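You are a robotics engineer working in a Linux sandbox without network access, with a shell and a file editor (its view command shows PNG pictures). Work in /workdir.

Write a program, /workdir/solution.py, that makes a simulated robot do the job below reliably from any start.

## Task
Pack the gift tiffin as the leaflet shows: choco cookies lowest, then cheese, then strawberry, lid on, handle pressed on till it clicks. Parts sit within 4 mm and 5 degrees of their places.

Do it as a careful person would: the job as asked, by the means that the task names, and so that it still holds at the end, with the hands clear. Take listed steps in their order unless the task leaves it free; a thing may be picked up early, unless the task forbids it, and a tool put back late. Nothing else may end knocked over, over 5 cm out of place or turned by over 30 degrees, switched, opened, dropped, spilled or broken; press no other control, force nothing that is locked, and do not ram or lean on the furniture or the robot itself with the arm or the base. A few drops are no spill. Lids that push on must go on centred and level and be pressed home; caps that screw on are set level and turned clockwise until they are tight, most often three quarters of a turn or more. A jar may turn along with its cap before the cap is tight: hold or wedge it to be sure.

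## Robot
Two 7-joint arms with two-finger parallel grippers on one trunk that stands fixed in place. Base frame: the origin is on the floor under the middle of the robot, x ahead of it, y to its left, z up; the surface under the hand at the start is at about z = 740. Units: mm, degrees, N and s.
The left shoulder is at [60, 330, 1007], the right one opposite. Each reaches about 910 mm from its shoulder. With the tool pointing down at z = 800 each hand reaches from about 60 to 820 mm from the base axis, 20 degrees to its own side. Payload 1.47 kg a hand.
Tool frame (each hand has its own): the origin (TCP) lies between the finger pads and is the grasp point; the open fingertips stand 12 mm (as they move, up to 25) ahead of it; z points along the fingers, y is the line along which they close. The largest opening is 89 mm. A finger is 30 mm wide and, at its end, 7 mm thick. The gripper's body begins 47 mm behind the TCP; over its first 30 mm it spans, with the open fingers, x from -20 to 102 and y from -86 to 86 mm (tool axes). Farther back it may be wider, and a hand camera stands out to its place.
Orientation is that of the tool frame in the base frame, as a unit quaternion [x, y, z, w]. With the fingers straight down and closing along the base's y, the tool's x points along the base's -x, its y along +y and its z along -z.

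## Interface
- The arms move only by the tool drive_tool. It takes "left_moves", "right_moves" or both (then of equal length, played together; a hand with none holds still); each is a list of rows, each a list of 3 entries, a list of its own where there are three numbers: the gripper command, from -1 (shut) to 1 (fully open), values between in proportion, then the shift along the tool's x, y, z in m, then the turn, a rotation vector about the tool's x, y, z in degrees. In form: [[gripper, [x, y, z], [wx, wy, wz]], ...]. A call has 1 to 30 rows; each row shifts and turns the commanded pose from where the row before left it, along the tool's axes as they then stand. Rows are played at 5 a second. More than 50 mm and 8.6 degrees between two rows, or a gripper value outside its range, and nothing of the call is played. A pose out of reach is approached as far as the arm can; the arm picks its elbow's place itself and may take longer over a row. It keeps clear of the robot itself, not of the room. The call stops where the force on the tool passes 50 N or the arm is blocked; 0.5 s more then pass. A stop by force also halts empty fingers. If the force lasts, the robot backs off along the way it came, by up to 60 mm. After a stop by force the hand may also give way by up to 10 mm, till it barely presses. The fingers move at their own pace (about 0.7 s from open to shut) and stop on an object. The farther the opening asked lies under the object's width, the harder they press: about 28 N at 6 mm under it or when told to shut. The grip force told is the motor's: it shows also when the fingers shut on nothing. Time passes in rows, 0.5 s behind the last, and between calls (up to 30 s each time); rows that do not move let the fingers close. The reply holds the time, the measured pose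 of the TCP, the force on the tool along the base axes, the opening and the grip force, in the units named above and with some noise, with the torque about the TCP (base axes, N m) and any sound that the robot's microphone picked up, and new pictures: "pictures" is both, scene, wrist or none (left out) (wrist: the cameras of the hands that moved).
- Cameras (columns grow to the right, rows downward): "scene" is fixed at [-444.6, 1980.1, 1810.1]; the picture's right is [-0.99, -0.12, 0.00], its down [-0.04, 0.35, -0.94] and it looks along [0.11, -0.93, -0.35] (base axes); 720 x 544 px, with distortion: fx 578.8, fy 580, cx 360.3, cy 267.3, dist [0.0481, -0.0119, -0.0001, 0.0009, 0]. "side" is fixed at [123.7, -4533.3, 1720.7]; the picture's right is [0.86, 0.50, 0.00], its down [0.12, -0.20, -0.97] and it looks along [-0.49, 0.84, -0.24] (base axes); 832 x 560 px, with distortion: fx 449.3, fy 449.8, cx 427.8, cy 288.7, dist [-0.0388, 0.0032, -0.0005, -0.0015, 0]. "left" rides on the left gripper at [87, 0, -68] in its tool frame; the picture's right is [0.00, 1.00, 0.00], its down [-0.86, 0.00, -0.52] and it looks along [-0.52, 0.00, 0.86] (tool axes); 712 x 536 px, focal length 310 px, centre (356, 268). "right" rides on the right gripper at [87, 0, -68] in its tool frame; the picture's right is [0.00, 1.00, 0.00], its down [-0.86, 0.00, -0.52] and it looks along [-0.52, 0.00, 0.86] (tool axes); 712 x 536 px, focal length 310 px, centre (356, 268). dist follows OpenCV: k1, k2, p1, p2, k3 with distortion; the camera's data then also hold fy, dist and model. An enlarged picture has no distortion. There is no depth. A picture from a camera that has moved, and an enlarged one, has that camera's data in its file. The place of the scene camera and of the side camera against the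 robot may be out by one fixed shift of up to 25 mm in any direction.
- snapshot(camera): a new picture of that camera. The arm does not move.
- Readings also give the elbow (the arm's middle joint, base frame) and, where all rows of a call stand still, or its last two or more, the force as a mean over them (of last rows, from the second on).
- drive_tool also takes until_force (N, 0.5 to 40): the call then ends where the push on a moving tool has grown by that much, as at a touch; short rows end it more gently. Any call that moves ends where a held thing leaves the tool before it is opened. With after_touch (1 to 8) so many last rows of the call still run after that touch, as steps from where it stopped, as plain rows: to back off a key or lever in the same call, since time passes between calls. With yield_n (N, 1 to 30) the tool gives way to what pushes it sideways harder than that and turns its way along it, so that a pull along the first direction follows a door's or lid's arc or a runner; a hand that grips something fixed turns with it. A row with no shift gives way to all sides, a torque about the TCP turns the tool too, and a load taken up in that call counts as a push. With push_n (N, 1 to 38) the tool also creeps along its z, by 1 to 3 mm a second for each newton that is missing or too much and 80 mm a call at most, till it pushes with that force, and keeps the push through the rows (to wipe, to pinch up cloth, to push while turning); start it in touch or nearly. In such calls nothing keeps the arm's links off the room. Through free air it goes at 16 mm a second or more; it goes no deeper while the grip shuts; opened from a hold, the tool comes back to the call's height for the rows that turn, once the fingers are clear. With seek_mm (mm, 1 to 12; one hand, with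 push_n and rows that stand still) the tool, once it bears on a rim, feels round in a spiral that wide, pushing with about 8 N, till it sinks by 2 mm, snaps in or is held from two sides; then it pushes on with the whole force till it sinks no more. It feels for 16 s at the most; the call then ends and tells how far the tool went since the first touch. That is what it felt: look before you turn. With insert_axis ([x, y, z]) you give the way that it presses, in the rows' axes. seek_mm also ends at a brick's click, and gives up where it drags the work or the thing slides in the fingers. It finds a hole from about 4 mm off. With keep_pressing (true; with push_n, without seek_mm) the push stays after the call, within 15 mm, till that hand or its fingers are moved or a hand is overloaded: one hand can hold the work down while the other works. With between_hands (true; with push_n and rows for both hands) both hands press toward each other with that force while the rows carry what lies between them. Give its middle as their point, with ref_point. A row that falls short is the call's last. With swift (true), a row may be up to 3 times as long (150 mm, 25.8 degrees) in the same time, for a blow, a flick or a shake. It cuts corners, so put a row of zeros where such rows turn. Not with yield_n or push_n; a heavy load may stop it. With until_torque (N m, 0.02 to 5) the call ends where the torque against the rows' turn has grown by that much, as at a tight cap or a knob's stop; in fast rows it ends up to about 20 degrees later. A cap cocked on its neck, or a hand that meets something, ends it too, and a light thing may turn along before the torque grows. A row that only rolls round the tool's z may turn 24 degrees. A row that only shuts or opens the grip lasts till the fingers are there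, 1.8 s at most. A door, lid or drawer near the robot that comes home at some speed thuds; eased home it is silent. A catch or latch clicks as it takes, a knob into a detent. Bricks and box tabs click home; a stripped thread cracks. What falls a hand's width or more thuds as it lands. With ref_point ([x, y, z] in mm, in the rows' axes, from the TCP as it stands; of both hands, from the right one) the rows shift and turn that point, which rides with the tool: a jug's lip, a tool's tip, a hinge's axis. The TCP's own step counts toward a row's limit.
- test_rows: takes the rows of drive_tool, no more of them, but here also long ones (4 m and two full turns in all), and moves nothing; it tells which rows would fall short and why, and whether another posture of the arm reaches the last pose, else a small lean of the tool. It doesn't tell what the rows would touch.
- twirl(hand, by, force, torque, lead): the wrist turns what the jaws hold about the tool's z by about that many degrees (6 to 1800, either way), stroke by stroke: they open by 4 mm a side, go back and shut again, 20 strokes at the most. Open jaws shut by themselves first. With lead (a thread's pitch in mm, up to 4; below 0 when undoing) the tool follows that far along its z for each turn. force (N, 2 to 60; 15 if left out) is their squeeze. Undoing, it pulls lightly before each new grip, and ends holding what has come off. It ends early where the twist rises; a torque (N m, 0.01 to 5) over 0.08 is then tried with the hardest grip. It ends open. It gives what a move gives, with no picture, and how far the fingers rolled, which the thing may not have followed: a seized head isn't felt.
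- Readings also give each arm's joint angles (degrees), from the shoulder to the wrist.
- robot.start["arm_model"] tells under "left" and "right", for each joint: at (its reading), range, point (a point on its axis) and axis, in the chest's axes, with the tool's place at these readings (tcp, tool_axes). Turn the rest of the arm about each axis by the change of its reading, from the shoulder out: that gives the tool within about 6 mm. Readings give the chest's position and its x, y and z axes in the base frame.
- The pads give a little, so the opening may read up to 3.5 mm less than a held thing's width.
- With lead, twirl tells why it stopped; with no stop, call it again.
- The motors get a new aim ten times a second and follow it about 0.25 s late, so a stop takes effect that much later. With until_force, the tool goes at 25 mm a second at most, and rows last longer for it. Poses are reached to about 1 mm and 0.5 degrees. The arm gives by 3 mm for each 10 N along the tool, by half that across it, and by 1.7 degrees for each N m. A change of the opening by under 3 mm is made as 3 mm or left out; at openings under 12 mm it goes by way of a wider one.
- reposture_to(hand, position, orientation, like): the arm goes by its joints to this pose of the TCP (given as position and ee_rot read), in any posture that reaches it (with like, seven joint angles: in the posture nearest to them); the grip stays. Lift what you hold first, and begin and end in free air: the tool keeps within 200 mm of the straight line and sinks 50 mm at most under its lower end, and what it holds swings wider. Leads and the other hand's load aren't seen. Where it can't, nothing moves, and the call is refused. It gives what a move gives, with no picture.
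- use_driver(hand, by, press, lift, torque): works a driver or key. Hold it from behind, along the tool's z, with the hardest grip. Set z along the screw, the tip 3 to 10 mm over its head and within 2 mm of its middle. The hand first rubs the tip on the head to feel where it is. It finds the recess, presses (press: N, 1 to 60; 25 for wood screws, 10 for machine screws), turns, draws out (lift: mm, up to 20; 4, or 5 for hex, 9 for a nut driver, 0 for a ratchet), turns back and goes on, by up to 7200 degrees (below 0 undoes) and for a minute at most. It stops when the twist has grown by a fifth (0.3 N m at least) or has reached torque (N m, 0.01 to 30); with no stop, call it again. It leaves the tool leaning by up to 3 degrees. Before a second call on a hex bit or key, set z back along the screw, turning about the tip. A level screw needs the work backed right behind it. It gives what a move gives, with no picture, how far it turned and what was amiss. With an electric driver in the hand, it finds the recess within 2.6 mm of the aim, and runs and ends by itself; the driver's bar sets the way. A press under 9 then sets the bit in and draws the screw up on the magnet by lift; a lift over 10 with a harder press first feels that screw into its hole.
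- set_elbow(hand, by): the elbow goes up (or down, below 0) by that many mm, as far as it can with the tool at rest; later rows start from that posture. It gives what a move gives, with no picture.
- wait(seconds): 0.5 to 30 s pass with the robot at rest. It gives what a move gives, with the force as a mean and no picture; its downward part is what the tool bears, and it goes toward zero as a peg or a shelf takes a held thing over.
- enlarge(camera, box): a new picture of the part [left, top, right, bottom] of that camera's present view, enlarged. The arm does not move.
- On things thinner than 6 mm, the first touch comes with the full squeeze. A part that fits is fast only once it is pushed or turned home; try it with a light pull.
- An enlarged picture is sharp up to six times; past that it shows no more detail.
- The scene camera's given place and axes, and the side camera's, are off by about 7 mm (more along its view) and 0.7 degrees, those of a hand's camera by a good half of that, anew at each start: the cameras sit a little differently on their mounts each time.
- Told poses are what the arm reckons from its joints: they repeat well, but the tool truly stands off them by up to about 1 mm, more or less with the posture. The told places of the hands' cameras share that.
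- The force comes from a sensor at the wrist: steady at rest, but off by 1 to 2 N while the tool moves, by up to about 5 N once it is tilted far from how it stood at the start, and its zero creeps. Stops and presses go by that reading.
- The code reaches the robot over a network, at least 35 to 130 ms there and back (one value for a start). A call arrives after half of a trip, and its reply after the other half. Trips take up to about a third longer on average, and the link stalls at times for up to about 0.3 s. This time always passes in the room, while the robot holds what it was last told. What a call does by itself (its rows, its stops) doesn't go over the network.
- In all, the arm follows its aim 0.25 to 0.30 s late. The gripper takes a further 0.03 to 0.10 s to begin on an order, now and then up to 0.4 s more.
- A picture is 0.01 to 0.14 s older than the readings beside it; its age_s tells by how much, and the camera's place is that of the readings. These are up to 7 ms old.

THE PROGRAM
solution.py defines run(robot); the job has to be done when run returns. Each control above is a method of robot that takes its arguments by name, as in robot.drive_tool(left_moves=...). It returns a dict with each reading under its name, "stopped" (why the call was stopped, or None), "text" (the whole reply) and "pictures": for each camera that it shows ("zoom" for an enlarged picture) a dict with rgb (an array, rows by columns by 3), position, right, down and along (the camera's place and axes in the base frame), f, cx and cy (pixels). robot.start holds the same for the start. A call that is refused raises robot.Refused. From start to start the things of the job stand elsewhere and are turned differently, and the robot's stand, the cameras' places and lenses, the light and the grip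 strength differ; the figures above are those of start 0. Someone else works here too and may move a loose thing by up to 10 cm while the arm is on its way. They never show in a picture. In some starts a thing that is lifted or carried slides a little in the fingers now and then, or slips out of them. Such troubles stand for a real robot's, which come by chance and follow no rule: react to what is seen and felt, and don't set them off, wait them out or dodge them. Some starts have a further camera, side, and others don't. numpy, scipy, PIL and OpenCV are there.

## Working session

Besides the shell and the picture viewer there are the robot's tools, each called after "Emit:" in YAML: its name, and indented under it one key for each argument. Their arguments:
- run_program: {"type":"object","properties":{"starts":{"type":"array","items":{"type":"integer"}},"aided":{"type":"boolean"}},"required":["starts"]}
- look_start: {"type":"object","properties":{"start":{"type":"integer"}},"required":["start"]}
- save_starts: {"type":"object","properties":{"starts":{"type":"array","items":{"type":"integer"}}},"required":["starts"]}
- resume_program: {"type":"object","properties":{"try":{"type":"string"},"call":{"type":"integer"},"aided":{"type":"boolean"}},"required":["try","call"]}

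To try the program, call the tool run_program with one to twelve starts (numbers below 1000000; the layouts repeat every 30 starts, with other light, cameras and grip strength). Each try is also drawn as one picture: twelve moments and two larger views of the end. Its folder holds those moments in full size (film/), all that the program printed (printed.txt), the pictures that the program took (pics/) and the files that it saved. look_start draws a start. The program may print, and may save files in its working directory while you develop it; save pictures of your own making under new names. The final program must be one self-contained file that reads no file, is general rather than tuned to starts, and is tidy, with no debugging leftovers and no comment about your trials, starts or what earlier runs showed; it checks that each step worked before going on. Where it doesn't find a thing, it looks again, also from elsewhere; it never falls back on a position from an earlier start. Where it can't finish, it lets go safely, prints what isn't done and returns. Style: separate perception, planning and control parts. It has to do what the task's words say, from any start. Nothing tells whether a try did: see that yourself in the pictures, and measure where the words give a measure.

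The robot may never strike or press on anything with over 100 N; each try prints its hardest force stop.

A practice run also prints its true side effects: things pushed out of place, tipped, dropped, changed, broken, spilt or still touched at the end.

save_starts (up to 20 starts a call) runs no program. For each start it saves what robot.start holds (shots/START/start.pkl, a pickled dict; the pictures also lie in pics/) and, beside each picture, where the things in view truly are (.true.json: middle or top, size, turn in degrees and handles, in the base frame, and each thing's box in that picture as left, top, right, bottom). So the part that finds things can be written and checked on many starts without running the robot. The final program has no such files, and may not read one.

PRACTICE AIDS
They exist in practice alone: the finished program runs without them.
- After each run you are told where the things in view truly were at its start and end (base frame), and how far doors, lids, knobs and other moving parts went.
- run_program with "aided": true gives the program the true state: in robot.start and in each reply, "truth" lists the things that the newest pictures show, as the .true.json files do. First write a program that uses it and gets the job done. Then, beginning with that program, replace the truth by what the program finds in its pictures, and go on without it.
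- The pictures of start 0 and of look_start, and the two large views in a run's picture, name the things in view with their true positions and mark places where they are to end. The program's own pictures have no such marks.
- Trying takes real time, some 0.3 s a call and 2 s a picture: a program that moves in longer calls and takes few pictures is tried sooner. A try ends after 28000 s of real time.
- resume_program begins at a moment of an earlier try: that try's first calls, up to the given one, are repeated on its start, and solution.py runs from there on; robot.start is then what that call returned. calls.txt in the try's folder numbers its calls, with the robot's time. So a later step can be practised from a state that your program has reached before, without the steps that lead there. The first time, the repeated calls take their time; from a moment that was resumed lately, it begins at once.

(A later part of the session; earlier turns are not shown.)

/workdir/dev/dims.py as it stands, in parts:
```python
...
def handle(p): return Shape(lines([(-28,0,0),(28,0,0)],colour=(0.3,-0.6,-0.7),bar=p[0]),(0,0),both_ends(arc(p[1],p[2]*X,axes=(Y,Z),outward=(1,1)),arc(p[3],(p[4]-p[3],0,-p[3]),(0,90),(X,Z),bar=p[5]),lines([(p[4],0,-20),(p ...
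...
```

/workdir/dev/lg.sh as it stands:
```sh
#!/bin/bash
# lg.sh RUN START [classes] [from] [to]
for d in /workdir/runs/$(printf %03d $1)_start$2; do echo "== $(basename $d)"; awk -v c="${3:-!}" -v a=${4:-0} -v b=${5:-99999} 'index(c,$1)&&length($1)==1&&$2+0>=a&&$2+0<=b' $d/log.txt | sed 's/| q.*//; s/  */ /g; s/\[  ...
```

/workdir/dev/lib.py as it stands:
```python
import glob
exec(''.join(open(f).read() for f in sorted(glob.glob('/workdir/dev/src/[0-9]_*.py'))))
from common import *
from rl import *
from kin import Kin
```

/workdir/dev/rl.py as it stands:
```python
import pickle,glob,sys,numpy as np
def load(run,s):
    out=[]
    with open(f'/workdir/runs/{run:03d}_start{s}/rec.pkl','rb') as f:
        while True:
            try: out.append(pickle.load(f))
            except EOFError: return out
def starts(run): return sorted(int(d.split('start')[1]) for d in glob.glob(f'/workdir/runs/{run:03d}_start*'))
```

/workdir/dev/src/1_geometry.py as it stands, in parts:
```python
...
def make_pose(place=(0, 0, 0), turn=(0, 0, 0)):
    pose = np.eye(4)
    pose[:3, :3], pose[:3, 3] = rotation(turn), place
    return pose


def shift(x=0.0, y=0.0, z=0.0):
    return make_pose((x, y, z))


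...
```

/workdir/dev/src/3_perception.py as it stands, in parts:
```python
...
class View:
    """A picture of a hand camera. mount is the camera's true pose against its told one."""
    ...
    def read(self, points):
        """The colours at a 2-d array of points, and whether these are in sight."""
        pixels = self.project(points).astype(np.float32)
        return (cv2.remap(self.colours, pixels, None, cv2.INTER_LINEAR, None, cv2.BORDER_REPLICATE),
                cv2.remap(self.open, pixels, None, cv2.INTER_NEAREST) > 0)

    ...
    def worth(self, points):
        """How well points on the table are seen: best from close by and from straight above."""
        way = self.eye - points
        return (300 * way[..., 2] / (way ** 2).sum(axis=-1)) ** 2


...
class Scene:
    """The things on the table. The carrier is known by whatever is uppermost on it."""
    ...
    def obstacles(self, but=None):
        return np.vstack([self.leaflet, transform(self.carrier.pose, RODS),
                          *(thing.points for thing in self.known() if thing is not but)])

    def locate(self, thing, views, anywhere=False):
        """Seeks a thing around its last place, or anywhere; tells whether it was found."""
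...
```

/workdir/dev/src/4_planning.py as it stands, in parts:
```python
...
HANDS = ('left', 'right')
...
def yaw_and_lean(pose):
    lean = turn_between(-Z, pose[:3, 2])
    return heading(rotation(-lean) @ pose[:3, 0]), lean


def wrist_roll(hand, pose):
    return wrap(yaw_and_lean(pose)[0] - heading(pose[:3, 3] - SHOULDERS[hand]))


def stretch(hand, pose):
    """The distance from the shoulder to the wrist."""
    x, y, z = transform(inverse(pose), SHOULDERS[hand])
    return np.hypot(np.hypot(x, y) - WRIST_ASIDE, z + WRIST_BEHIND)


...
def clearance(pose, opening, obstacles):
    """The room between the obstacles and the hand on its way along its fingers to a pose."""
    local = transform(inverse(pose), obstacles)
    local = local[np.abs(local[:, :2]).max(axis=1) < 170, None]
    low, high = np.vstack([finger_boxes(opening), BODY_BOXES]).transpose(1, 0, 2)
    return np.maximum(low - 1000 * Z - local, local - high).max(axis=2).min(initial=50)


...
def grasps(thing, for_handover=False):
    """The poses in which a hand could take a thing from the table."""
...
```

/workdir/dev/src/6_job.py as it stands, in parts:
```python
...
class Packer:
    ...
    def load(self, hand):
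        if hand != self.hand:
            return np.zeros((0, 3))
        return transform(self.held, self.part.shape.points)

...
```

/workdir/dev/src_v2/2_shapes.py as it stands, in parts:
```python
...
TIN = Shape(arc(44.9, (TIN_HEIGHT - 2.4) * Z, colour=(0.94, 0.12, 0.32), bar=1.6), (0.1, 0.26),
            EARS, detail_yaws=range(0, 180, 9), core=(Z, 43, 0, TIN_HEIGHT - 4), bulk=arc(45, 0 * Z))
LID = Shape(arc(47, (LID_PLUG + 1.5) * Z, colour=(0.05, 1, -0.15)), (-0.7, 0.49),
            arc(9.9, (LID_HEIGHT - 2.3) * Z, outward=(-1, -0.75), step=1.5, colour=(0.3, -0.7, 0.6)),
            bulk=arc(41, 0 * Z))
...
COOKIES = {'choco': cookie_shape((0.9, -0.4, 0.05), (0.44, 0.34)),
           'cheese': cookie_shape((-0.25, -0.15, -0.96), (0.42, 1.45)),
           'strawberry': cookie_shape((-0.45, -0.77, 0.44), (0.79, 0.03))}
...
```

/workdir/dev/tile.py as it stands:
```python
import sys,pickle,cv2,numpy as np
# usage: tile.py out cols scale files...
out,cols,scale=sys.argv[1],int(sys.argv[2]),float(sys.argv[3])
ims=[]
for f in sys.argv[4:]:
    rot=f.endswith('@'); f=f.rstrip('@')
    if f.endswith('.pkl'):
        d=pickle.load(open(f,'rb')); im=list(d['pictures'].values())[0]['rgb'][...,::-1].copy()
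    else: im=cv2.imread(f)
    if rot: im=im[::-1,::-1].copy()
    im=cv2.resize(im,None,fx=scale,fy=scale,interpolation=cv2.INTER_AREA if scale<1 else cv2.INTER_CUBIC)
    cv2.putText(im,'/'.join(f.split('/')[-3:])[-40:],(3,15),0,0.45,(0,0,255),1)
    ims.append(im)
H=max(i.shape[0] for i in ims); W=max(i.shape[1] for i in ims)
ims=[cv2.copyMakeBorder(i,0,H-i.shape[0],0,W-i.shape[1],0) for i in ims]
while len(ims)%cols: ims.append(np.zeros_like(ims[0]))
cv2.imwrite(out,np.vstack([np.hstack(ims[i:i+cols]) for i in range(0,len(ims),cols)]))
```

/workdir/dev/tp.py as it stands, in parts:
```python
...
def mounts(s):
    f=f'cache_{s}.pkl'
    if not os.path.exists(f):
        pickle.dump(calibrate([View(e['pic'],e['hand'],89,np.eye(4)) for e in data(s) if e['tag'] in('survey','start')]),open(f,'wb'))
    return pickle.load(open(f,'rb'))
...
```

```bash
cd /workdir/dev; ./lg.sh 15 '*' '!' | grep -v "heard: snap" | cut -c1-150; grep -h came_along ../runs/015_*/log.txt | awk '{print $5+$6, $11+$12}' | sort -n | sed -n '1,3p;$p' ; grep -h came_along ../runs/015_*/log.txt | awk '{print $11+$12}' | sort -n | head -3
```

```text
== 015_start37
! 23 locate tin True follow [406.2 411.6 740.] moved 88 ERR [1.2 -1.4 0.5] yaw 0.2 tilt 0.0/0
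! 23 TROUBLE the tin had moved
! 25 hunt tin
! 29 locate tin True hunt [405.7 412.8 740.] moved 1 ERR [0.7 -0.2 0.5] yaw -0.1 tilt 0.0/0
== 015_start38
! 192 locate handle True follow [540.1 -185.2 745.2] moved 72 ERR [-1.1 -2.2 -3.4] yaw 1.5 tilt 88.5/88
! 192 TROUBLE the handle had moved
! 194 hunt handle
! 199 locate handle True hunt [540.3 -182. 750.5] moved 6 ERR [-0.7 0.3 1.9] yaw -0.2 tilt 88.5/88
! 203 locate handle False follow
! 203 TROUBLE the handle had moved
! 205 hunt handle
! 209 locate handle True hunt [540.4 -181.9 750.8] moved 1 ERR [-0.6 0.4 1.8] yaw -0.2 tilt 87.7/88
== 015_start45
! 23 locate tin True follow [614.3 224.4 740.] moved 58 ERR [-1.7 -0.6 0.5] yaw 0.3 tilt 0.0/0
! 23 TROUBLE the tin had moved
! 25 hunt tin
! 29 locate tin True hunt [614.7 224.3 740.] moved 0 ERR [-1.3 -0.7 0.5] yaw 0.5 tilt 0.0/0
! 198 TROUBLE no hand can get at the handle
! 199 hunt handle
! 204 locate handle True hunt [684.1 -194. 748.3] moved 1 ERR [-0.7 0.9 -3.3] yaw -1.0 tilt 95.6/97
! 204 TROUBLE no hand can get at the handle
! 205 hunt handle
! 209 locate handle True hunt [683.9 -194.1 752.6] moved 4 ERR [-1. 0.9 1.8] yaw -0.4 tilt 97.5/97
! 209 TROUBLE no hand can get at the handle
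! 210 hunt handle
! 214 locate handle True hunt [684.3 -193.9 748.1] moved 4 ERR [-0.5 1. -3.3] yaw -0.9 tilt 95.9/97
! 214 TROUBLE no hand can get at the handle
== 015_start46
! 69 locate tin True follow [516.2 485.6 740.] moved 57 ERR [-0.8 0.6 0.5] yaw 0.2 tilt 0.0/0
! 69 TROUBLE the tin had moved
! 71 hunt tin
! 75 locate tin True hunt [517.5 485.6 740.] moved 1 ERR [0.5 0.6 0.5] yaw 0.1 tilt 0.0/0
== 015_start47
! 51 held choco 0.90 0.90 vis 0.40 hue 0.26 slid [-1.7 0. 3.1] [-0. -0. -0.] ERR [-1.2 0.8 -1.3] yaw 0.0 tilt 0.0/0
! 120 t271 drive l n8 [352.7 318.8 847.6] e [-1. -0.2 -5.] 0.3 F [0.2 -0.8 0.2] w 0.0 22.6 LEFT-TOOL 
! 120 TROUBLE stopped in row 6 (left hand): the held thing left the tool; the commanded pose is now the measured one
! 123 hunt tin
! 127 locate tin True hunt [389.1 295.8 740.] moved 65 ERR [0.1 -0.2 0.5] yaw 0.2 tilt 0.0/0
! 138 held enamel tin 0.83 0.91 vis 0.63 hue 0.14 slid [1.5 0. 5.4] [0.2 -0.4 1.7] ERR [-0. 0.8 0.8] yaw 0.0 tilt 0.5/0
! 186 held lid 0.78 0.98 vis 0.80 hue 0.19 slid [5.6 -0. 1.2] [0.4 -1.3 -0.] ERR [-1.4 -0.3 -0.3] yaw 0.0 tilt 1.6/2
== 015_start48
! 217 TROUBLE the handle stopped 16 mm above the seat
! 244 hunt handle
! 278 TROUBLE the handle could not be found
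== 015_start49
! 27 held enamel tin 0.89 0.94 vis 0.64 hue 0.07 slid [1.2 0. 4.6] [0. -0.2 1.6] ERR [0.4 -1.1 0.] yaw 0.4 tilt 0.0/0
! 44 locate handle True refresh [453.6 14.2 746.3] moved 4 ERR [0.1 2.3 -3.] yaw -0.1 tilt 105.9/108
! 76 held enamel tin 0.95 0.94 vis 0.63 hue 0.07 slid [1.1 0. 6.9] [-0.4 -0.3 -1.] ERR [-0.2 -0.2 0.] yaw 0.2 tilt 0.5/0
! 125 held enamel tin 0.82 0.93 vis 0.64 hue 0.08 slid [1.5 0. 5.8] [0.1 -0.1 1.4] ERR [-0.6 -0.8 -0.2] yaw 0.1 tilt 0.0/0
! 134 held enamel tin 0.86 0.87 vis 0.70 hue 0.09 slid [-0. -0. 6.9] [0.1 0.1 -0.] ERR [-0.4 -0.4 0.5] yaw 0.6 tilt 0.4/0
! 188 hunt handle
! 192 locate handle True hunt [454.9 10.3 747.5] moved 4 ERR [1. -1.3 -0.7] yaw 0.1 tilt 108.7/108
== 015_start50
== 015_start51
! 168 lay_down left
! 176 hunt lid
! 180 locate lid True hunt [400.1 -180. 740.] moved 1 ERR [0.1 -0. -0.5] yaw 0.0 tilt 0.0/0
! 213 TROUBLE an arm fell short of its goal
! 215 TROUBLE an arm fell short of its goal
! 247 held carrying 0.89 0.88 vis 0.50 hue 0.24 slid [-1.4 0.4 2.8] [0. 0.3 0.2] ERR [-0.5 -0.5 -0.8] yaw -0.9 tilt 85.3/88
! 248 t500 drive r n20 [464.9 -112.3 1029.7] e [1. 0.2 0.9] 0.1 F [0.7 1.3 -1.5] w 0.0 22.3 LEFT-TOOL heard: thud, thud 
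! 248 TROUBLE stopped in row 19 (right hand): the held thing left the tool; the commanded pose is now the measured one
! 250 hunt handle
! 254 locate handle True hunt [524.2 4.6 746.2] moved 293 ERR [-0.9 0.4 1.5] yaw 1.1 tilt 102.4/93
! 262 held carrying 0.98 0.90 vis 0.60 hue 0.19 slid [-0.5 1. -1.2] [8.8 -2.4 -0.4] ERR [-0.3 -0.7 0.4] yaw 0.4 tilt 92.5/92
== 015_start52
! 33 t78 drive l n9 [498.1 96.1 928.] e [0.4 0.5 2.7] 0.1 F [0.3 0. 0.2] w 0.0 22.4 LEFT-TOOL 
! 33 TROUBLE stopped in row 7 (left hand): the held thing left the tool; the commanded pose is now the measured one
== 015_start53
== 015_start54
! 37 held enamel tin 0.84 0.87 vis 0.65 hue 0.09 slid [0.8 -0. 4.7] [-0. -0.4 -0.9] ERR [-0.3 -0.1 1.1] yaw 0.2 tilt 0.3/0
! 87 held enamel tin 0.86 0.90 vis 0.63 hue 0.03 slid [0.9 0. 3.4] [0.1 -0.1 0.9] ERR [-0.8 -0.2 0.5] yaw -0.1 tilt 0.0/0
! 120 locate tin True follow [485.9 582.2 740.] moved 84 ERR [-0.1 -0.8 0.5] yaw 0.2 tilt 0.0/0
! 120 TROUBLE the tin had moved
! 122 hunt tin
! 126 locate tin True hunt [486.1 582.2 740.] moved 0 ERR [0.1 -0.8 0.5] yaw 0.4 tilt 0.0/0
! 135 t306 drive l n24 [481.7 320.9 963.8] e [-31.1 223.2 -0.5] 38.9 F [0.3 -0.5 -0.2] w 0.0 22.7 LEFT-TOOL heard: thud 
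! 135 TROUBLE stopped in row 14 (left hand): the held thing left the tool; the commanded pose is now the measured one
! 138 hunt tin
! 142 locate tin True hunt [501.5 327.8 740.] moved 189 ERR [0.5 -0.2 0.5] yaw 0.1 tilt 0.0/0
! 195 t426 drive l n8 [664.9 106.8 853.9] e [0.6 0.2 1.4] 0.3 F [0.5 0.1 -0.3] w 0.0 21.8 LEFT-TOOL 
! 195 TROUBLE stopped in row 7 (left hand): the held thing left the tool; the commanded pose is now the measured one
! 198 hunt lid
! 202 locate lid True hunt [662.8 102. 740.] moved 72 ERR [-0.2 0. -0.5] yaw 0.0 tilt 0.0/0
0.1 1.89
0.15 1.8
0.22 1.7
0.91 1.81
1.25
1.34
1.35
```

```bash
cd /workdir/dev; ./lg.sh 15 48 '!>+' 195 286 | cut -c1-170; ./lg.sh 15 48 '.' 213 218; grep -E "^. 2(0[89]|1[0-9]) " ../runs/015_start51/log.txt | sed 's/  */ /g' | cut -c1-200;  ./lg.sh 15 38 '!>+' 188 216 | cut -c1-170
```

```text
== 015_start48
+ 198 held carrying 0.95 0.88 vis 0.35 hue 0.61 slid [0.8 -0. -0.6] [0.8 1.3 0.] ERR [0.6 0.6 0.7] yaw -0.0 tilt 93.3/93
> 198 hand_over
+ 201 held carrying 0.92 0.90 vis 0.33 hue 0.54 slid [0.3 -0. 0.3] [-0.5 -0.4 0.] ERR [0.9 -0.8 0.7] yaw 0.6 tilt 58.6/58
> 208 seat
+ 212 fit measure_rods None 0.73 0.73 vis 1.00 hue 0.47 moved [-0.3 -0.5 0.] ERR [-0.7 -1.7 0.5] yaw -4.2 tilt 0.0/0
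+ 213 held carrying 0.82 0.82 vis 0.50 hue 0.79 slid [1.6 0. -1.7] [-0.2 0.2 0.] ERR [1.9 0.5 1.9] yaw 0.2 tilt 0.4/0
+ 213 fit line_up frame 0.86 0.74 vis 0.78 hue 0.23 moved [0.2 0.2 0.] ERR [-0.2 -1. 0.5] yaw -0.8 tilt 0.0/0
+ 217 t450 drive l n25 [494.6 231. 973.1] e [0.3 -1.1 21.8] 0.5 F [0.1 0.2 0.4] w 17.6 27.4 TOUCH 
! 217 TROUBLE the handle stopped 16 mm above the seat
> 217 recover handle
+ 218 t451 wait l n0 [494.6 231. 973.1] e [-0. 0. 0.] 0.1 F [0.1 0.3 0.4] w 17.6 27.9 
> 219 seat
+ 222 fit follow frame 0.90 0.80 vis 0.76 hue 0.26 moved [0.3 0.5 0.] ERR [-0.2 -0.6 0.5] yaw -1.2 tilt 0.0/0
+ 222 fit measure_rods None 0.95 0.95 vis 1.00 hue 0.28 moved [0.5 -0. -0.] ERR [0.4 -0.7 0.5] yaw -1.2 tilt 0.0/0
+ 226 fit measure_rods None 0.97 0.97 vis 1.00 hue 0.40 moved [1.6 -0. -0.] ERR [2. -0.7 0.5] yaw -0.5 tilt 0.0/0
+ 227 held carrying 0.84 0.84 vis 0.50 hue 0.79 slid [-1.8 0. 0.3] [1.2 0. 0.] ERR [-0. 0.1 0.9] yaw -0.2 tilt 0.8/0
+ 227 fit line_up frame 0.83 0.80 vis 0.79 hue 0.23 moved [-0.3 -0.3 0.] ERR [0. -1. 0.5] yaw -0.8 tilt 0.0/0
+ 231 t475 drive l n25 [497.6 233.6 960.2] e [0.6 0.4 8.5] 0.1 F [-0.1 0.5 1.3] w 17.6 27.9 TOUCH 
! 235 t480 drive l n3 [497.6 233.8 959.] e [1.1 -1.1 6.8] 0.3 F [-0.7 1.1 11.8] w 17.6 28.0 heard: snap 
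+ 244 fit measure_rods None 0.75 0.75 vis 1.00 hue 0.45 moved [1.7 -0.1 -0.] ERR [2.1 -0.8 0.5] yaw 0.0 tilt 0.0/0
+ 244 best find carrying 0.90 0.83 vis 1.00 hue 0.30 moved [-0. 0.6 1.9] tilt 0.2 ERR [0.4 -0.1 1.4] yaw 0.1 tilt 0.2/0
! 244 hunt handle
+ 261 t535 set_e l n0 [396.6 529.5 1047.5] e [0.4 -0.3 0.1] 0.1 F [0.3 -0.2 0.2] w 30.4 0.0 
! 278 TROUBLE the handle could not be found
> 278 recover handle
+ 279 t575 wait l n0 [350.6 145.8 1047.1] e [0.1 -0.1 -0.1] 0.1 F [0.2 0. 0.1] w 30.4 0.1 
+ 283 fit measure_rods None 0.74 0.74 vis 1.00 hue 0.43 moved [2. -0.1 -0.] ERR [2.3 -0.8 0.5] yaw 0.1 tilt 0.0/0
+ 283 best find carrying 0.89 0.81 vis 1.00 hue 0.28 moved [0. 0.2 1.8] tilt 0.4 ERR [0.4 -0.3 1.3] yaw -0.2 tilt 0.4/0
> 283 recover handle
+ 284 t582 wait l n0 [483.1 299.8 1057.2] e [-0.3 0. 0.2] 0.2 F [0. 0.2 0.2] w 30.4 0.1 
== 015_start48
. 214 t445 drive l n3 [495.6 231.5 984.8] e [0.8 -0.1 0.] 0.4 F [0.1 0.1 0.] w 17.6 28.1 
. 215 t447 drive l n6 [495.5 231.6 978.2] e [0.7 -0. -0.1] 0.5 F [0.3 0.1 -0.1] w 17.6 27.7 
. 216 t449 drive l n5 [494.5 231.1 973.5] e [0.5 -0.5 0.2] 0.5 F [0.1 0.2 -0.4] w 17.6 27.6 
. 208 t429 drive l n3 [610. 95.2 907.9] e [ 5.7 -2.6 20.5] 1.7 F [-0.6 0.7 25.6] w 20.8 28.2 | q [ 9 27 17 92 -10 60 6] el 1245
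. 209 t430 drive l n3 [609.9 95.2 906.8] e [ 5.8 -2.9 21.4] 1.9 F [-0.9 0.1 26.6] w 20.5 27.9 | q [ 9 27 18 92 -10 60 6] el 1245
. 210 t431 drive l n3 [610. 95.2 906.8] e [ 6.3 -3. 23.4] 1.9 F [-1.7 0.1 28. ] w 20.5 28.0 | q [ 9 27 18 92 -10 60 6] el 1245
. 211 t432 drive l n3 [609.9 95.1 906.8] e [ 6.9 -3.1 25.4] 2.0 F [-1. 0.6 30.4] w 20.5 28.3 | q [ 9 27 18 93 -10 60 6] el 1245
. 212 t433 drive l n3 [609.9 95.1 906.8] e [ 7.3 -3.3 27.4] 2.0 F [-2.2 1.3 33.2] w 20.5 27.9 | q [ 9 27 18 93 -10 60 6] el 1245
. 213 t434 drive l n3 [609.8 95.1 906.7] e [ 8.1 -3.9 29. ] 2.3 F [-1. 0.6 35.3] w 20.5 27.9 | q [ 9 27 18 93 -10 59 6] el 1246
! 213 TROUBLE an arm fell short of its goal
> 213 recover lid
+ 214 t436 wait l n0 [609.8 95.1 906.7] e [0. 0. 0.] 0.0 F [-1.1 0.3 35.2] w 20.5 27.3 | q [ 9 27 18 93 -10 59 6] el 1246
. 215 t438 drive l n8 [603.8 97.6 935.3] e [ -6. 2.5 -29.5] 2.3 F [-0.4 -0.1 -0.9] w 20.5 28.0 | q [ 9 26 18 89 -9 66 6] el 1249
! 215 TROUBLE an arm fell short of its goal
> 215 recover lid
+ 216 t439 wait l n0 [603.8 97.7 935.3] e [ 0. 0.1 -0. ] 0.0 F [-0.6 -0.3 -1. ] w 20.5 27.7 | q [ 9 26 18 89 -9 66 6] el 1249
. 217 t440 drive l n5 [603.8 98.2 963.6] e [0. 0.6 0.2] 0.0 F [-0.7 -0.3 -0.8] w 20.5 27.9 | q [ 9 25 18 86 -8 70 5] el 1252
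> 217 seat
. 218 t442 drive l n8 [ 552.5 66.1 1056.7] e [-0.2 0.7 0.6] 0.3 F [-0.2 -0.4 -0.7] w 20.5 27.6 | q [12 17 20 81 -6 83 9] el 1272
+ 219 fit follow frame 0.92 0.70 vis 1.00 hue 0.07 moved [-4.6 2.4 0. ] ERR [-1.7 1.4 0.5] yaw -0.1 tilt 0.0/0
+ 219 fit measure_rods None 0.89 0.89 vis 0.54 hue 0.18 moved [ 0.9 -0.1 0. ] ERR [-0.8 1.3 0.5] yaw -0.6 tilt 0.0/0
== 015_start38
+ 189 t415 set_e r n0 [596.3 -159.5 985.1] e [0.2 -0.2 0.1] 0.2 F [-0.4 0.1 -0.2] w 88.8 0.1 
+ 190 fit follow carrying 0.76 0.80 vis 1.00 hue 0.07 moved [-0.3 -0.4 0.2] ERR [-0.6 0.3 1.6] yaw -0.2 tilt 105.4/103
+ 192 fit follow carrying 0.04 0.29 vis 1.00 hue 0.62 moved [1.1 -0.6 -0.2] ERR [47.5 48.8 9.4] yaw -4.1 tilt 105.3/88
! 192 locate handle True follow [540.1 -185.2 745.2] moved 72 ERR [-1.1 -2.2 -3.4] yaw 1.5 tilt 88.5/88
! 192 TROUBLE the handle had moved
> 192 recover handle
+ 193 t425 wait l n0 [378.7 559.1 1100.1] e [-0.9 -0.6 0.1] 0.1 F [0.3 0.2 -0.1] w 34.3 0.1 
! 194 hunt handle
+ 196 t435 set_e r n0 [501.9 -261.5 1046.7] e [0.5 -0.2 -0.5] 0.1 F [0.1 0. -0.8] w 30.0 0.1 
! 199 locate handle True hunt [540.3 -182. 750.5] moved 6 ERR [-0.7 0.3 1.9] yaw -0.2 tilt 88.5/88
> 199 pick right handle True
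+ 201 fit follow carrying 0.81 0.73 vis 1.00 hue 0.14 moved [0.7 -0.5 -0.2] ERR [-0. -0.1 1.6] yaw 0.0 tilt 88.4/88
+ 203 fit follow carrying 0.78 0.85 vis 1.00 hue 0.34 moved [0.7 0.4 -0.5] ERR [0.8 0. 1.] yaw -0.6 tilt 88.2/88
! 203 locate handle False follow
! 203 TROUBLE the handle had moved
> 203 recover handle
+ 204 t455 wait l n0 [378.7 559.1 1100.1] e [-0.9 -0.6 0.1] 0.1 F [0.1 0.2 -0.2] w 34.3 0.1 
! 205 hunt handle
! 209 locate handle True hunt [540.4 -181.9 750.8] moved 1 ERR [-0.6 0.4 1.8] yaw -0.2 tilt 87.7/88
> 209 pick right handle True
+ 211 fit follow carrying 0.75 0.73 vis 1.00 hue 0.16 moved [0.4 -0.8 -0.2] ERR [-0.2 -0.4 1.5] yaw -0.3 tilt 87.5/88
+ 213 fit follow carrying 0.75 0.85 vis 1.00 hue 0.29 moved [0.8 0.7 -0.5] ERR [0.7 0.2 1.] yaw -0.5 tilt 87.4/88
```

```bash
cd /workdir/dev; R=../runs/015_start; ls ${R}48 | grep -E "o2[0-4]"; python3 tile.py /tmp/a.png 2 1 ${R}45/o209_locate.jpg ${R}38/o203_follow.jpg ${R}48/o244_find.jpg ${R}48/o213_held1.jpg
```

```text
o201_held0.jpg
o212_measure_rods.jpg
o213_held0.jpg
o213_held1.jpg
o213_line_up.jpg
o222_follow.jpg
o222_measure_rods.jpg
o226_measure_rods.jpg
o227_held0.jpg
o227_held1.jpg
o227_line_up.jpg
o244_find.jpg
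o244_measure_rods.jpg
o249_locate.jpg
```

View /tmp/a.png

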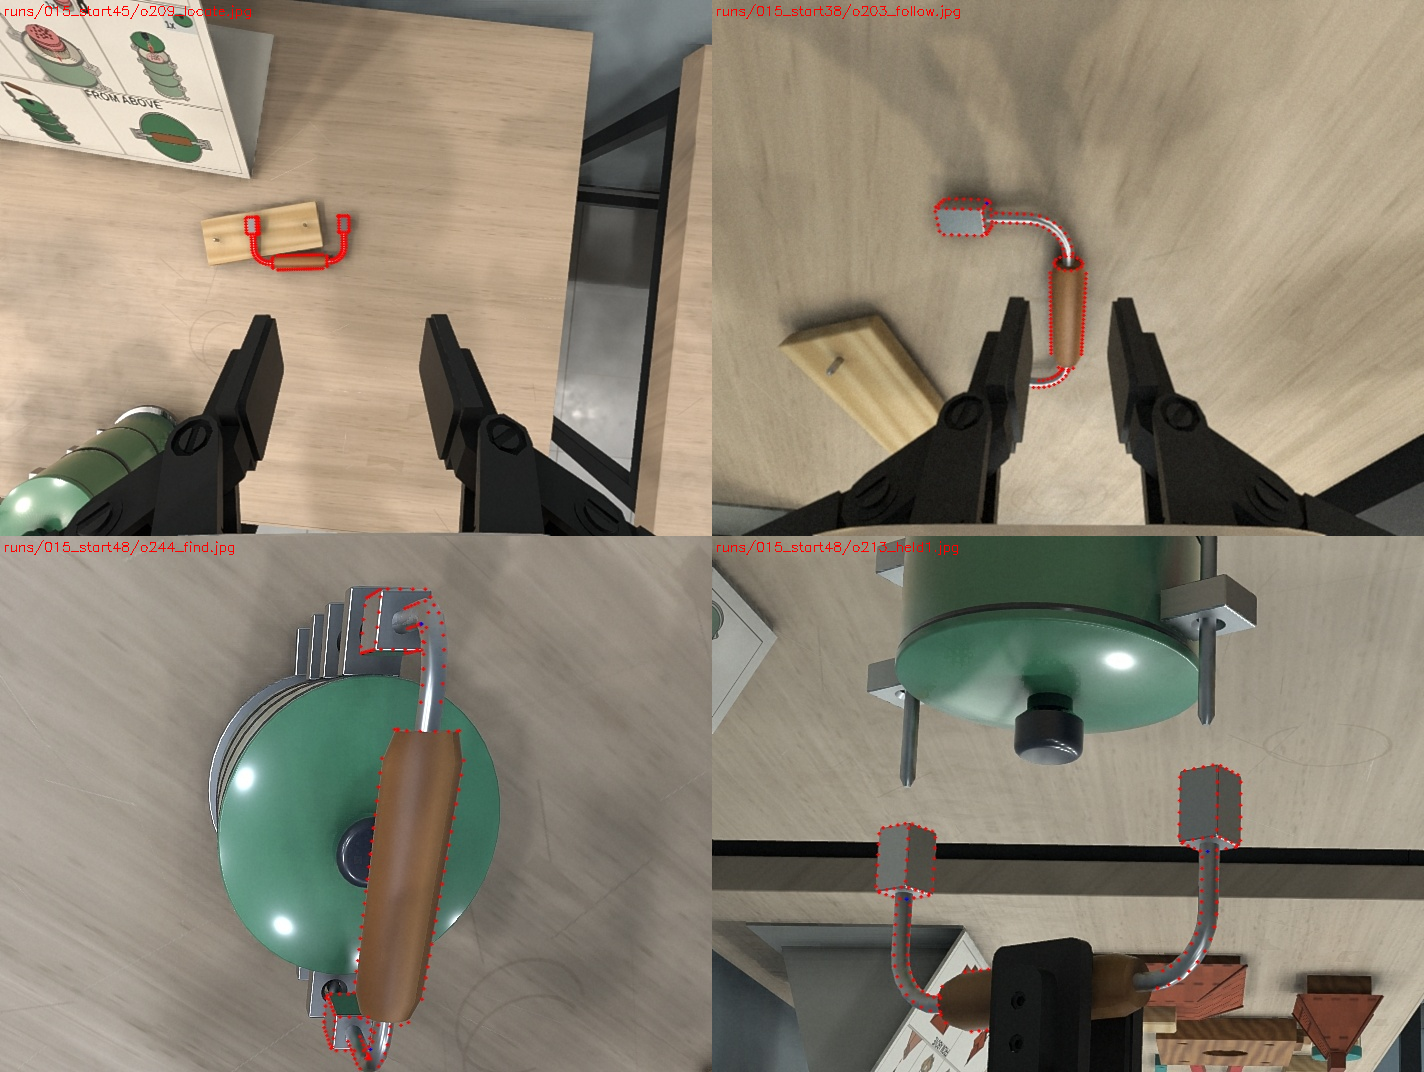

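```bash
cd /workdir/dev; ./lg.sh 15 51 '!>+.' 188 208 | cut -c1-150;  ./lg.sh 15 51 '!>+.' 220 236 | cut -c1-150; cat ../runs/01[45]_*/log.txt | grep -E "fit follow|best find" | python3 -c "
import sys,re,collections,numpy as np
D=collections.defaultdict(list)
for l in sys.stdin:
    m=re.search(r'(follow|find) (.*?) (\d\.\d\d) (\d\.\d\d) vis (\S+) hue (\S+)',l)
    if m and float(m[3])+float(m[4])>1.25: D[m[1],m[2]].append([float(m[i]) for i in (3,4,5,6)])
for k,v in sorted(D.items()): v=np.array(v); print(k,len(v),v.min(0)[:3],np.percentile(v[:,3],[50,90,100]).round(2))
"
cat > t45.py <<'E'
from lib import *
np.set_printoptions(suppress=True,precision=1,linewidth=200)
R=load(15,45); M=pickle.load(open('../runs/015_start45/mounts.pkl','rb'))
V=[View(r['pictures'][k['camera']],k['camera'],89,M[k['camera']]) for n,k,r in R[205:210] if n=='snapshot']
sc=Scene(); sc.carrier.pose=make_pose((426,-16,740),-92*Z)
print(sc.locate(sc.handle,V,True),sc.locate(sc.rest,V,True),sc.handle.pose,sc.rest.pose)
ob=sc.obstacles(but=sc.handle)
for g in grasps(sc.handle): print(g[:3,3],yaw_and_lean(g)[1],round(wrist_roll('right',g)),round(stretch('right',g)),round(stretch('right',shift(z=70)@g)),clearance(g,30,ob).round(1))
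E
python3 t45.py
```

```text
== 015_start51
. 188 t401 drive l n8 [399.6 -179.2 851.2] e [-0.6 0.3 -1.3] 0.4 F [-0.4 -0.3 -0.6] w 20.8 28.2 
+ 189 held lid 0.93 0.96 vis 0.79 hue 0.13 slid [1.3 -0. -2.4] [-0.5 -0.4 0.] ERR [-0.3 0.6 -0.4] yaw 0.0 tilt 1.0/0
> 189 seat
. 190 t406 drive l n19 [609.6 95.2 962.1] e [0. -0.3 -1.] 0.3 F [-0.7 -0.1 -0.7] w 20.8 27.9 
. 191 t407 drive l n3 [609.7 94.9 955.7] e [0.1 -0.6 -0.4] 0.3 F [-0.5 -0.2 -0.6] w 20.8 27.4 
+ 192 held lid 0.92 0.98 vis 0.78 hue 0.23 slid [-0.1 -0. 0.2] [0. 0.2 -0.] ERR [-0.4 0.2 -0.4] yaw 0.0 tilt 0.6/1
+ 192 fit line_up frame 0.81 0.90 vis 0.37 hue 0.07 moved [-0.3 0.2 -0.] ERR [-0.5 1.2 0.5] yaw -0.2 tilt 0.0/0
. 193 t408 drive l n3 [609.4 95.4 952.3] e [-0.3 -0. -0.7] 0.3 F [-0.1 -0.1 -0.6] w 20.8 27.9 
. 194 t410 drive l n7 [609.8 95.3 928.9] e [0.1 -0.1 -0.3] 0.2 F [-0.2 -0.1 -0.8] w 20.8 27.6 
. 195 t412 drive l n7 [610.1 95.6 917.3] e [0.5 0.1 0.1] 0.3 F [-0.3 -0.3 -0.7] w 20.8 28.1 
+ 196 t415 drive l n19 [610.1 95.8 911.4] e [0.9 0.4 10.2] 0.3 F [-0.8 -0.2 0.8] w 20.8 27.9 TOUCH 
. 197 t416 drive l n3 [610.2 95.7 911.2] e [0.4 -0. 1.8] 0.2 F [-1.4 0.1 3.1] w 20.8 27.9 
. 198 t417 drive l n3 [610.1 95.6 911.2] e [0.9 -0.2 3.8] 0.3 F [-1.1 0.5 5.4] w 20.8 28.0 
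. 199 t418 drive l n3 [610.3 95.4 911.1] e [1.5 -0.6 5.7] 0.4 F [-1.9 1. 8.1] w 20.8 27.7 
. 200 t420 drive l n3 [610.2 95.5 911.1] e [2.2 -0.9 7.7] 0.6 F [-1. 0.2 10.] w 20.8 28.0 
. 201 t421 drive l n3 [610. 95.4 911.1] e [2.4 -1. 9.7] 0.8 F [-0.3 0.2 12.3] w 20.8 27.8 
. 202 t422 drive l n3 [610.1 95.3 911.] e [2.6 -1.2 11.6] 0.8 F [-0.8 0.6 13.6] w 20.8 28.3 
. 203 t423 drive l n3 [610.2 95.4 911.] e [3. -1.4 13.6] 0.9 F [-2. 0.7 17.7] w 20.8 28.1 
. 204 t424 drive l n3 [610.1 95.3 911.] e [3.7 -1.7 15.6] 1.2 F [-1.2 0.6 18.7] w 20.8 28.3 
. 205 t425 drive l n3 [610.1 95.4 910.9] e [4.2 -1.9 17.5] 1.4 F [-2.1 0.3 21.3] w 20.8 27.8 
. 206 t426 drive l n3 [610.1 95.1 910.8] e [5. -2.3 19.4] 1.6 F [-1.4 0.6 23.3] w 20.8 28.0 
. 207 t428 drive l n3 [610.2 94.9 910.] e [5.7 -2.7 20.6] 1.6 F [-0.5 0.5 25.] w 20.8 28.2 
. 208 t429 drive l n3 [610. 95.2 907.9] e [5.7 -2.6 20.5] 1.7 F [-0.6 0.7 25.6] w 20.8 28.2 
== 015_start51
. 220 t445 drive l n8 [606.1 97.9 963.2] e [0.1 0.3 -0.] 0.3 F [-0.3 -0.2 -0.8] w 20.5 27.8 
. 221 t446 drive l n3 [605.9 97.8 956.3] e [-0.1 0.2 0.1] 0.3 F [-0.4 0. -0.8] w 20.5 27.7 
+ 222 held lid 0.96 0.97 vis 0.80 hue 0.22 slid [1.1 -0. -0.9] [0. -0.3 -0.] ERR [-1.1 0.1 -0.8] yaw 0.0 tilt 0.6/0
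+ 222 fit line_up frame 0.82 0.88 vis 0.37 hue 0.08 moved [-1.1 -0.2 0.] ERR [-1.9 1.1 0.5] yaw 0.5 tilt 0.0/0
. 223 t447 drive l n3 [604.7 98.3 952.9] e [-0.2 0.2 -0.4] 0.2 F [-0.3 -0.3 -0.4] w 20.5 28.6 
. 224 t449 drive l n7 [604.8 98.4 928.4] e [-0.1 0.3 0.] 0.2 F [-0.5 0.1 -0.4] w 20.5 28.1 
. 225 t451 drive l n7 [605. 97.7 916.6] e [-0.1 -0.1 0.2] 0.2 F [-0.5 -0.2 -0.7] w 20.5 27.6 
+ 226 t455 drive l n19 [605.3 97.4 906.9] e [0.3 -0.7 6.5] 0.3 F [-0.6 0. 0.3] w 20.5 27.5 TOUCH 
. 227 t456 drive l n3 [605.4 97.3 906.9] e [0.3 -0.1 2.] 0.1 F [-1.7 0.5 3.1] w 20.5 27.3 
. 228 t457 drive l n3 [605.2 97.5 906.9] e [0.8 -0.1 4.] 0.2 F [-0.8 -0.4 5.3] w 20.5 27.9 
. 229 t458 drive l n3 [605.3 97.2 906.8] e [1.2 -0.2 5.5] 0.2 F [-1.7 1.3 6.9] w 20.5 27.6 
. 230 t460 drive l n3 [605.1 97.4 906.8] e [1.7 -0.6 6.6] 0.4 F [0.2 0.1 7.3] w 20.5 27.7 
. 231 t461 drive l n3 [605.1 97.4 906.8] e [1.6 -0.6 7.6] 0.5 F [-0.2 0. 8.7] w 20.5 28.0 
. 232 t462 drive l n5 [604.9 97.4 906.9] e [-0.2 0. 0.1] 0.4 F [-0.8 -0.1 0.4] w 20.5 27.9 
. 233 t464 drive l n4 [604.9 97.5 906.9] e [-0.1 0.1 0.1] 0.3 F [-0.6 0. 0.1] w 34.4 0.0 
. 234 t466 drive l n6 [604.6 97.8 927.1] e [-0. 0.4 0.3] 0.3 F [-0.2 -0.2 0.] w 34.4 0.0 
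. 235 t467 drive l n6 [603.7 97.6 946.8] e [-0.5 0.2 -0.] 0.3 F [-0.4 -0.1 -0.2] w 34.4 0.1 
. 236 t469 drive l n7 [585.7 158.9 1056.2] e [-0.5 -0.3 0.1] 0.3 F [-0.6 -0.3 -0.4] w 34.4 0.0 
('find', 'carrying') 20 [0.72 0.76 1.  ] [0.13 0.28 0.3 ]
('find', 'cheese') 22 [0.8  0.88 0.69] [0.07 0.13 0.23]
('find', 'choco') 22 [0.59 0.85 0.71] [0.08 0.15 0.29]
('find', 'enamel tin') 66 [0.92 0.82 1.  ] [0.06 0.13 0.24]
('find', 'lid') 21 [0.94 0.93 1.  ] [0.07 0.15 0.25]
('find', 'strawberry') 21 [0.88 0.89 0.69] [0.08 0.13 0.25]
('follow', 'carrying') 45 [0.67 0.69 1.  ] [0.11 0.23 0.34]
('follow', 'cheese') 47 [0.71 0.69 0.62] [0.07 0.13 0.24]
('follow', 'choco') 45 [0.57 0.5  0.62] [0.07 0.15 0.29]
('follow', 'enamel tin') 143 [0.74 0.73 0.86] [0.06 0.12 0.26]
('follow', 'frame') 177 [0.81 0.68 0.76] [0.06 0.13 0.26]
('follow', 'lid') 46 [0.92 0.86 0.92] [0.06 0.13 0.28]
('follow', 'strawberry') 44 [0.81 0.68 0.62] [0.08 0.14 0.26]
True True [[   0.1   -0.1   -1.   683.9]
 [  -1.    -0.1   -0.1 -194.1]
 [  -0.1    1.    -0.1  752.6]
 [   0.     0.     0.     1. ]] [[  -0.3   -1.     0.   715.7]
 [   1.    -0.3    0.  -141.4]
 [  -0.     0.     1.   740. ]
 [   0.     0.     0.     1. ]]
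[ 679.3 -160.4  775.4] [ 5.5  0.7 -0. ] -98 564 570 -1.3
[ 680.5 -169.3  774.6] [ 5.5  0.7 -0. ] -97 563 569 -1.3
[ 681.7 -178.2  773.7] [ 5.5  0.7 -0. ] -96 562 568 -1.5
[ 682.9 -187.1  772.8] [ 5.5  0.7 -0. ] -95 561 567 -3.1
[ 684.1 -195.9  771.9] [ 5.5  0.7 -0. ] -94 561 567 -3.1
[ 685.3 -204.8  771.1] [ 5.5  0.7 -0. ] -94 561 566 -3.1
[ 686.5 -213.7  770.2] [ 5.5  0.7 -0. ] -93 561 566 -3.5
[ 687.7 -222.6  769.3] [ 5.5  0.7 -0. ] -92 560 566 -3.5
[ 688.9 -231.5  768.4] [ 5.5  0.7 -0. ] -91 561 566 -3.5
[ 688.9 -231.5  768.4] [ 5.5  0.7 -0. ] 89 561 566 -3.5
[ 687.7 -222.6  769.3] [ 5.5  0.7 -0. ] 88 560 566 -3.5
[ 686.5 -213.7  770.2] [ 5.5  0.7 -0. ] 87 561 566 -3.5
[ 685.3 -204.8  771.1] [ 5.5  0.7 -0. ] 86 561 566 -3.1
[ 684.1 -195.9  771.9] [ 5.5  0.7 -0. ] 86 561 567 -3.1
[ 682.9 -187.1  772.8] [ 5.5  0.7 -0. ] 85 561 567 -3.1
[ 681.7 -178.2  773.7] [ 5.5  0.7 -0. ] 84 562 568 -1.5
[ 680.5 -169.3  774.6] [ 5.5  0.7 -0. ] 83 563 569 -1.3
[ 679.3 -160.4  775.4] [ 5.5  0.7 -0. ] 82 564 570 -1.3
```

```bash
cd /workdir/dev; cat > hue.py <<'E'
from lib import *
np.set_printoptions(suppress=True,precision=2,linewidth=200)
A=[]
for run in (14,15):
  for s in starts(run):
    if run==15 and s<40: continue
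    R=load(run,s)[:18]; M=pickle.load(open(f'../runs/{run:03d}_start{s}/mounts.pkl','rb'))
    for h in HANDS:
        V=[View(r['pictures'][h],h,89,M[h]) for n,k,r in R if n=='snapshot' and k['camera']==h]
        T={}
        for n,k,r in R:
            for t in r.get('truth') or []: T[t['name'],tuple(t['centre'])]=t
        g=np.mgrid[250:650:10,-300:600:10,740:741][...,0].transpose(1,2,0)*1.
        tab=np.median(np.vstack([c[m] for c,m in (v.read(g) for v in V)]),0)
        row=[tab[1:]]
        for key,S in [('enamel tin',TIN),('lid',LID),*COOKIES.items()]:
            P=np.vstack([S.main[:,:3]*(.8,.8,1)+(*t['centre'][:2],740) for t in T.values() if key in t['name']])
            c=np.vstack([c[m] for c,m in (v.read(P[None]) for v in V if v.worth(P.mean(0))>.15)] or [np.zeros((0,3))])
            row.append(np.median(c,0)[1:]-S.hue if len(c)>20 else np.full(2,np.nan))
        A.append(row)
A=np.array(A); print('table',A[:,0].mean(0),A[:,0].std(0),A[:,0].min(0),A[:,0].max(0))
for k in range(1,6):
    d=A[:,k]-(A[:,0]-A[:,0].mean(0)); print(k,np.nanmean(A[:,k],0),np.nanstd(A[:,k],0),'bal',np.nanmean(d,0),np.nanstd(d,0),np.nanmax(np.linalg.norm(d,axis=1)))
E
python3 hue.py
```

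```text
table [0.21 0.3 ] [0.05 0.06] [0.09 0.13] [0.32 0.41]
1 [-0.01 -0.01] [0.06 0.06] bal [-0.01 -0.02] [0.01 0.01] 0.03602813748615384
2 [-0.03 -0.01] [0.09 0.08] bal [-0.03 -0.01] [0.07 0.03] 0.22552980474857084
3 [-0.01 -0.04] [0.06 0.06] bal [ 0.   -0.04] [0.02 0.01] 0.06537419104539705
4 [ 0.02 -0.02] [0.06 0.07] bal [ 0.01 -0.03] [0.05 0.02] 0.22900869324708067
5 [ 0.01 -0.03] [0.05 0.07] bal [ 0.   -0.04] [0.02 0.01] 0.07612943047658478
```

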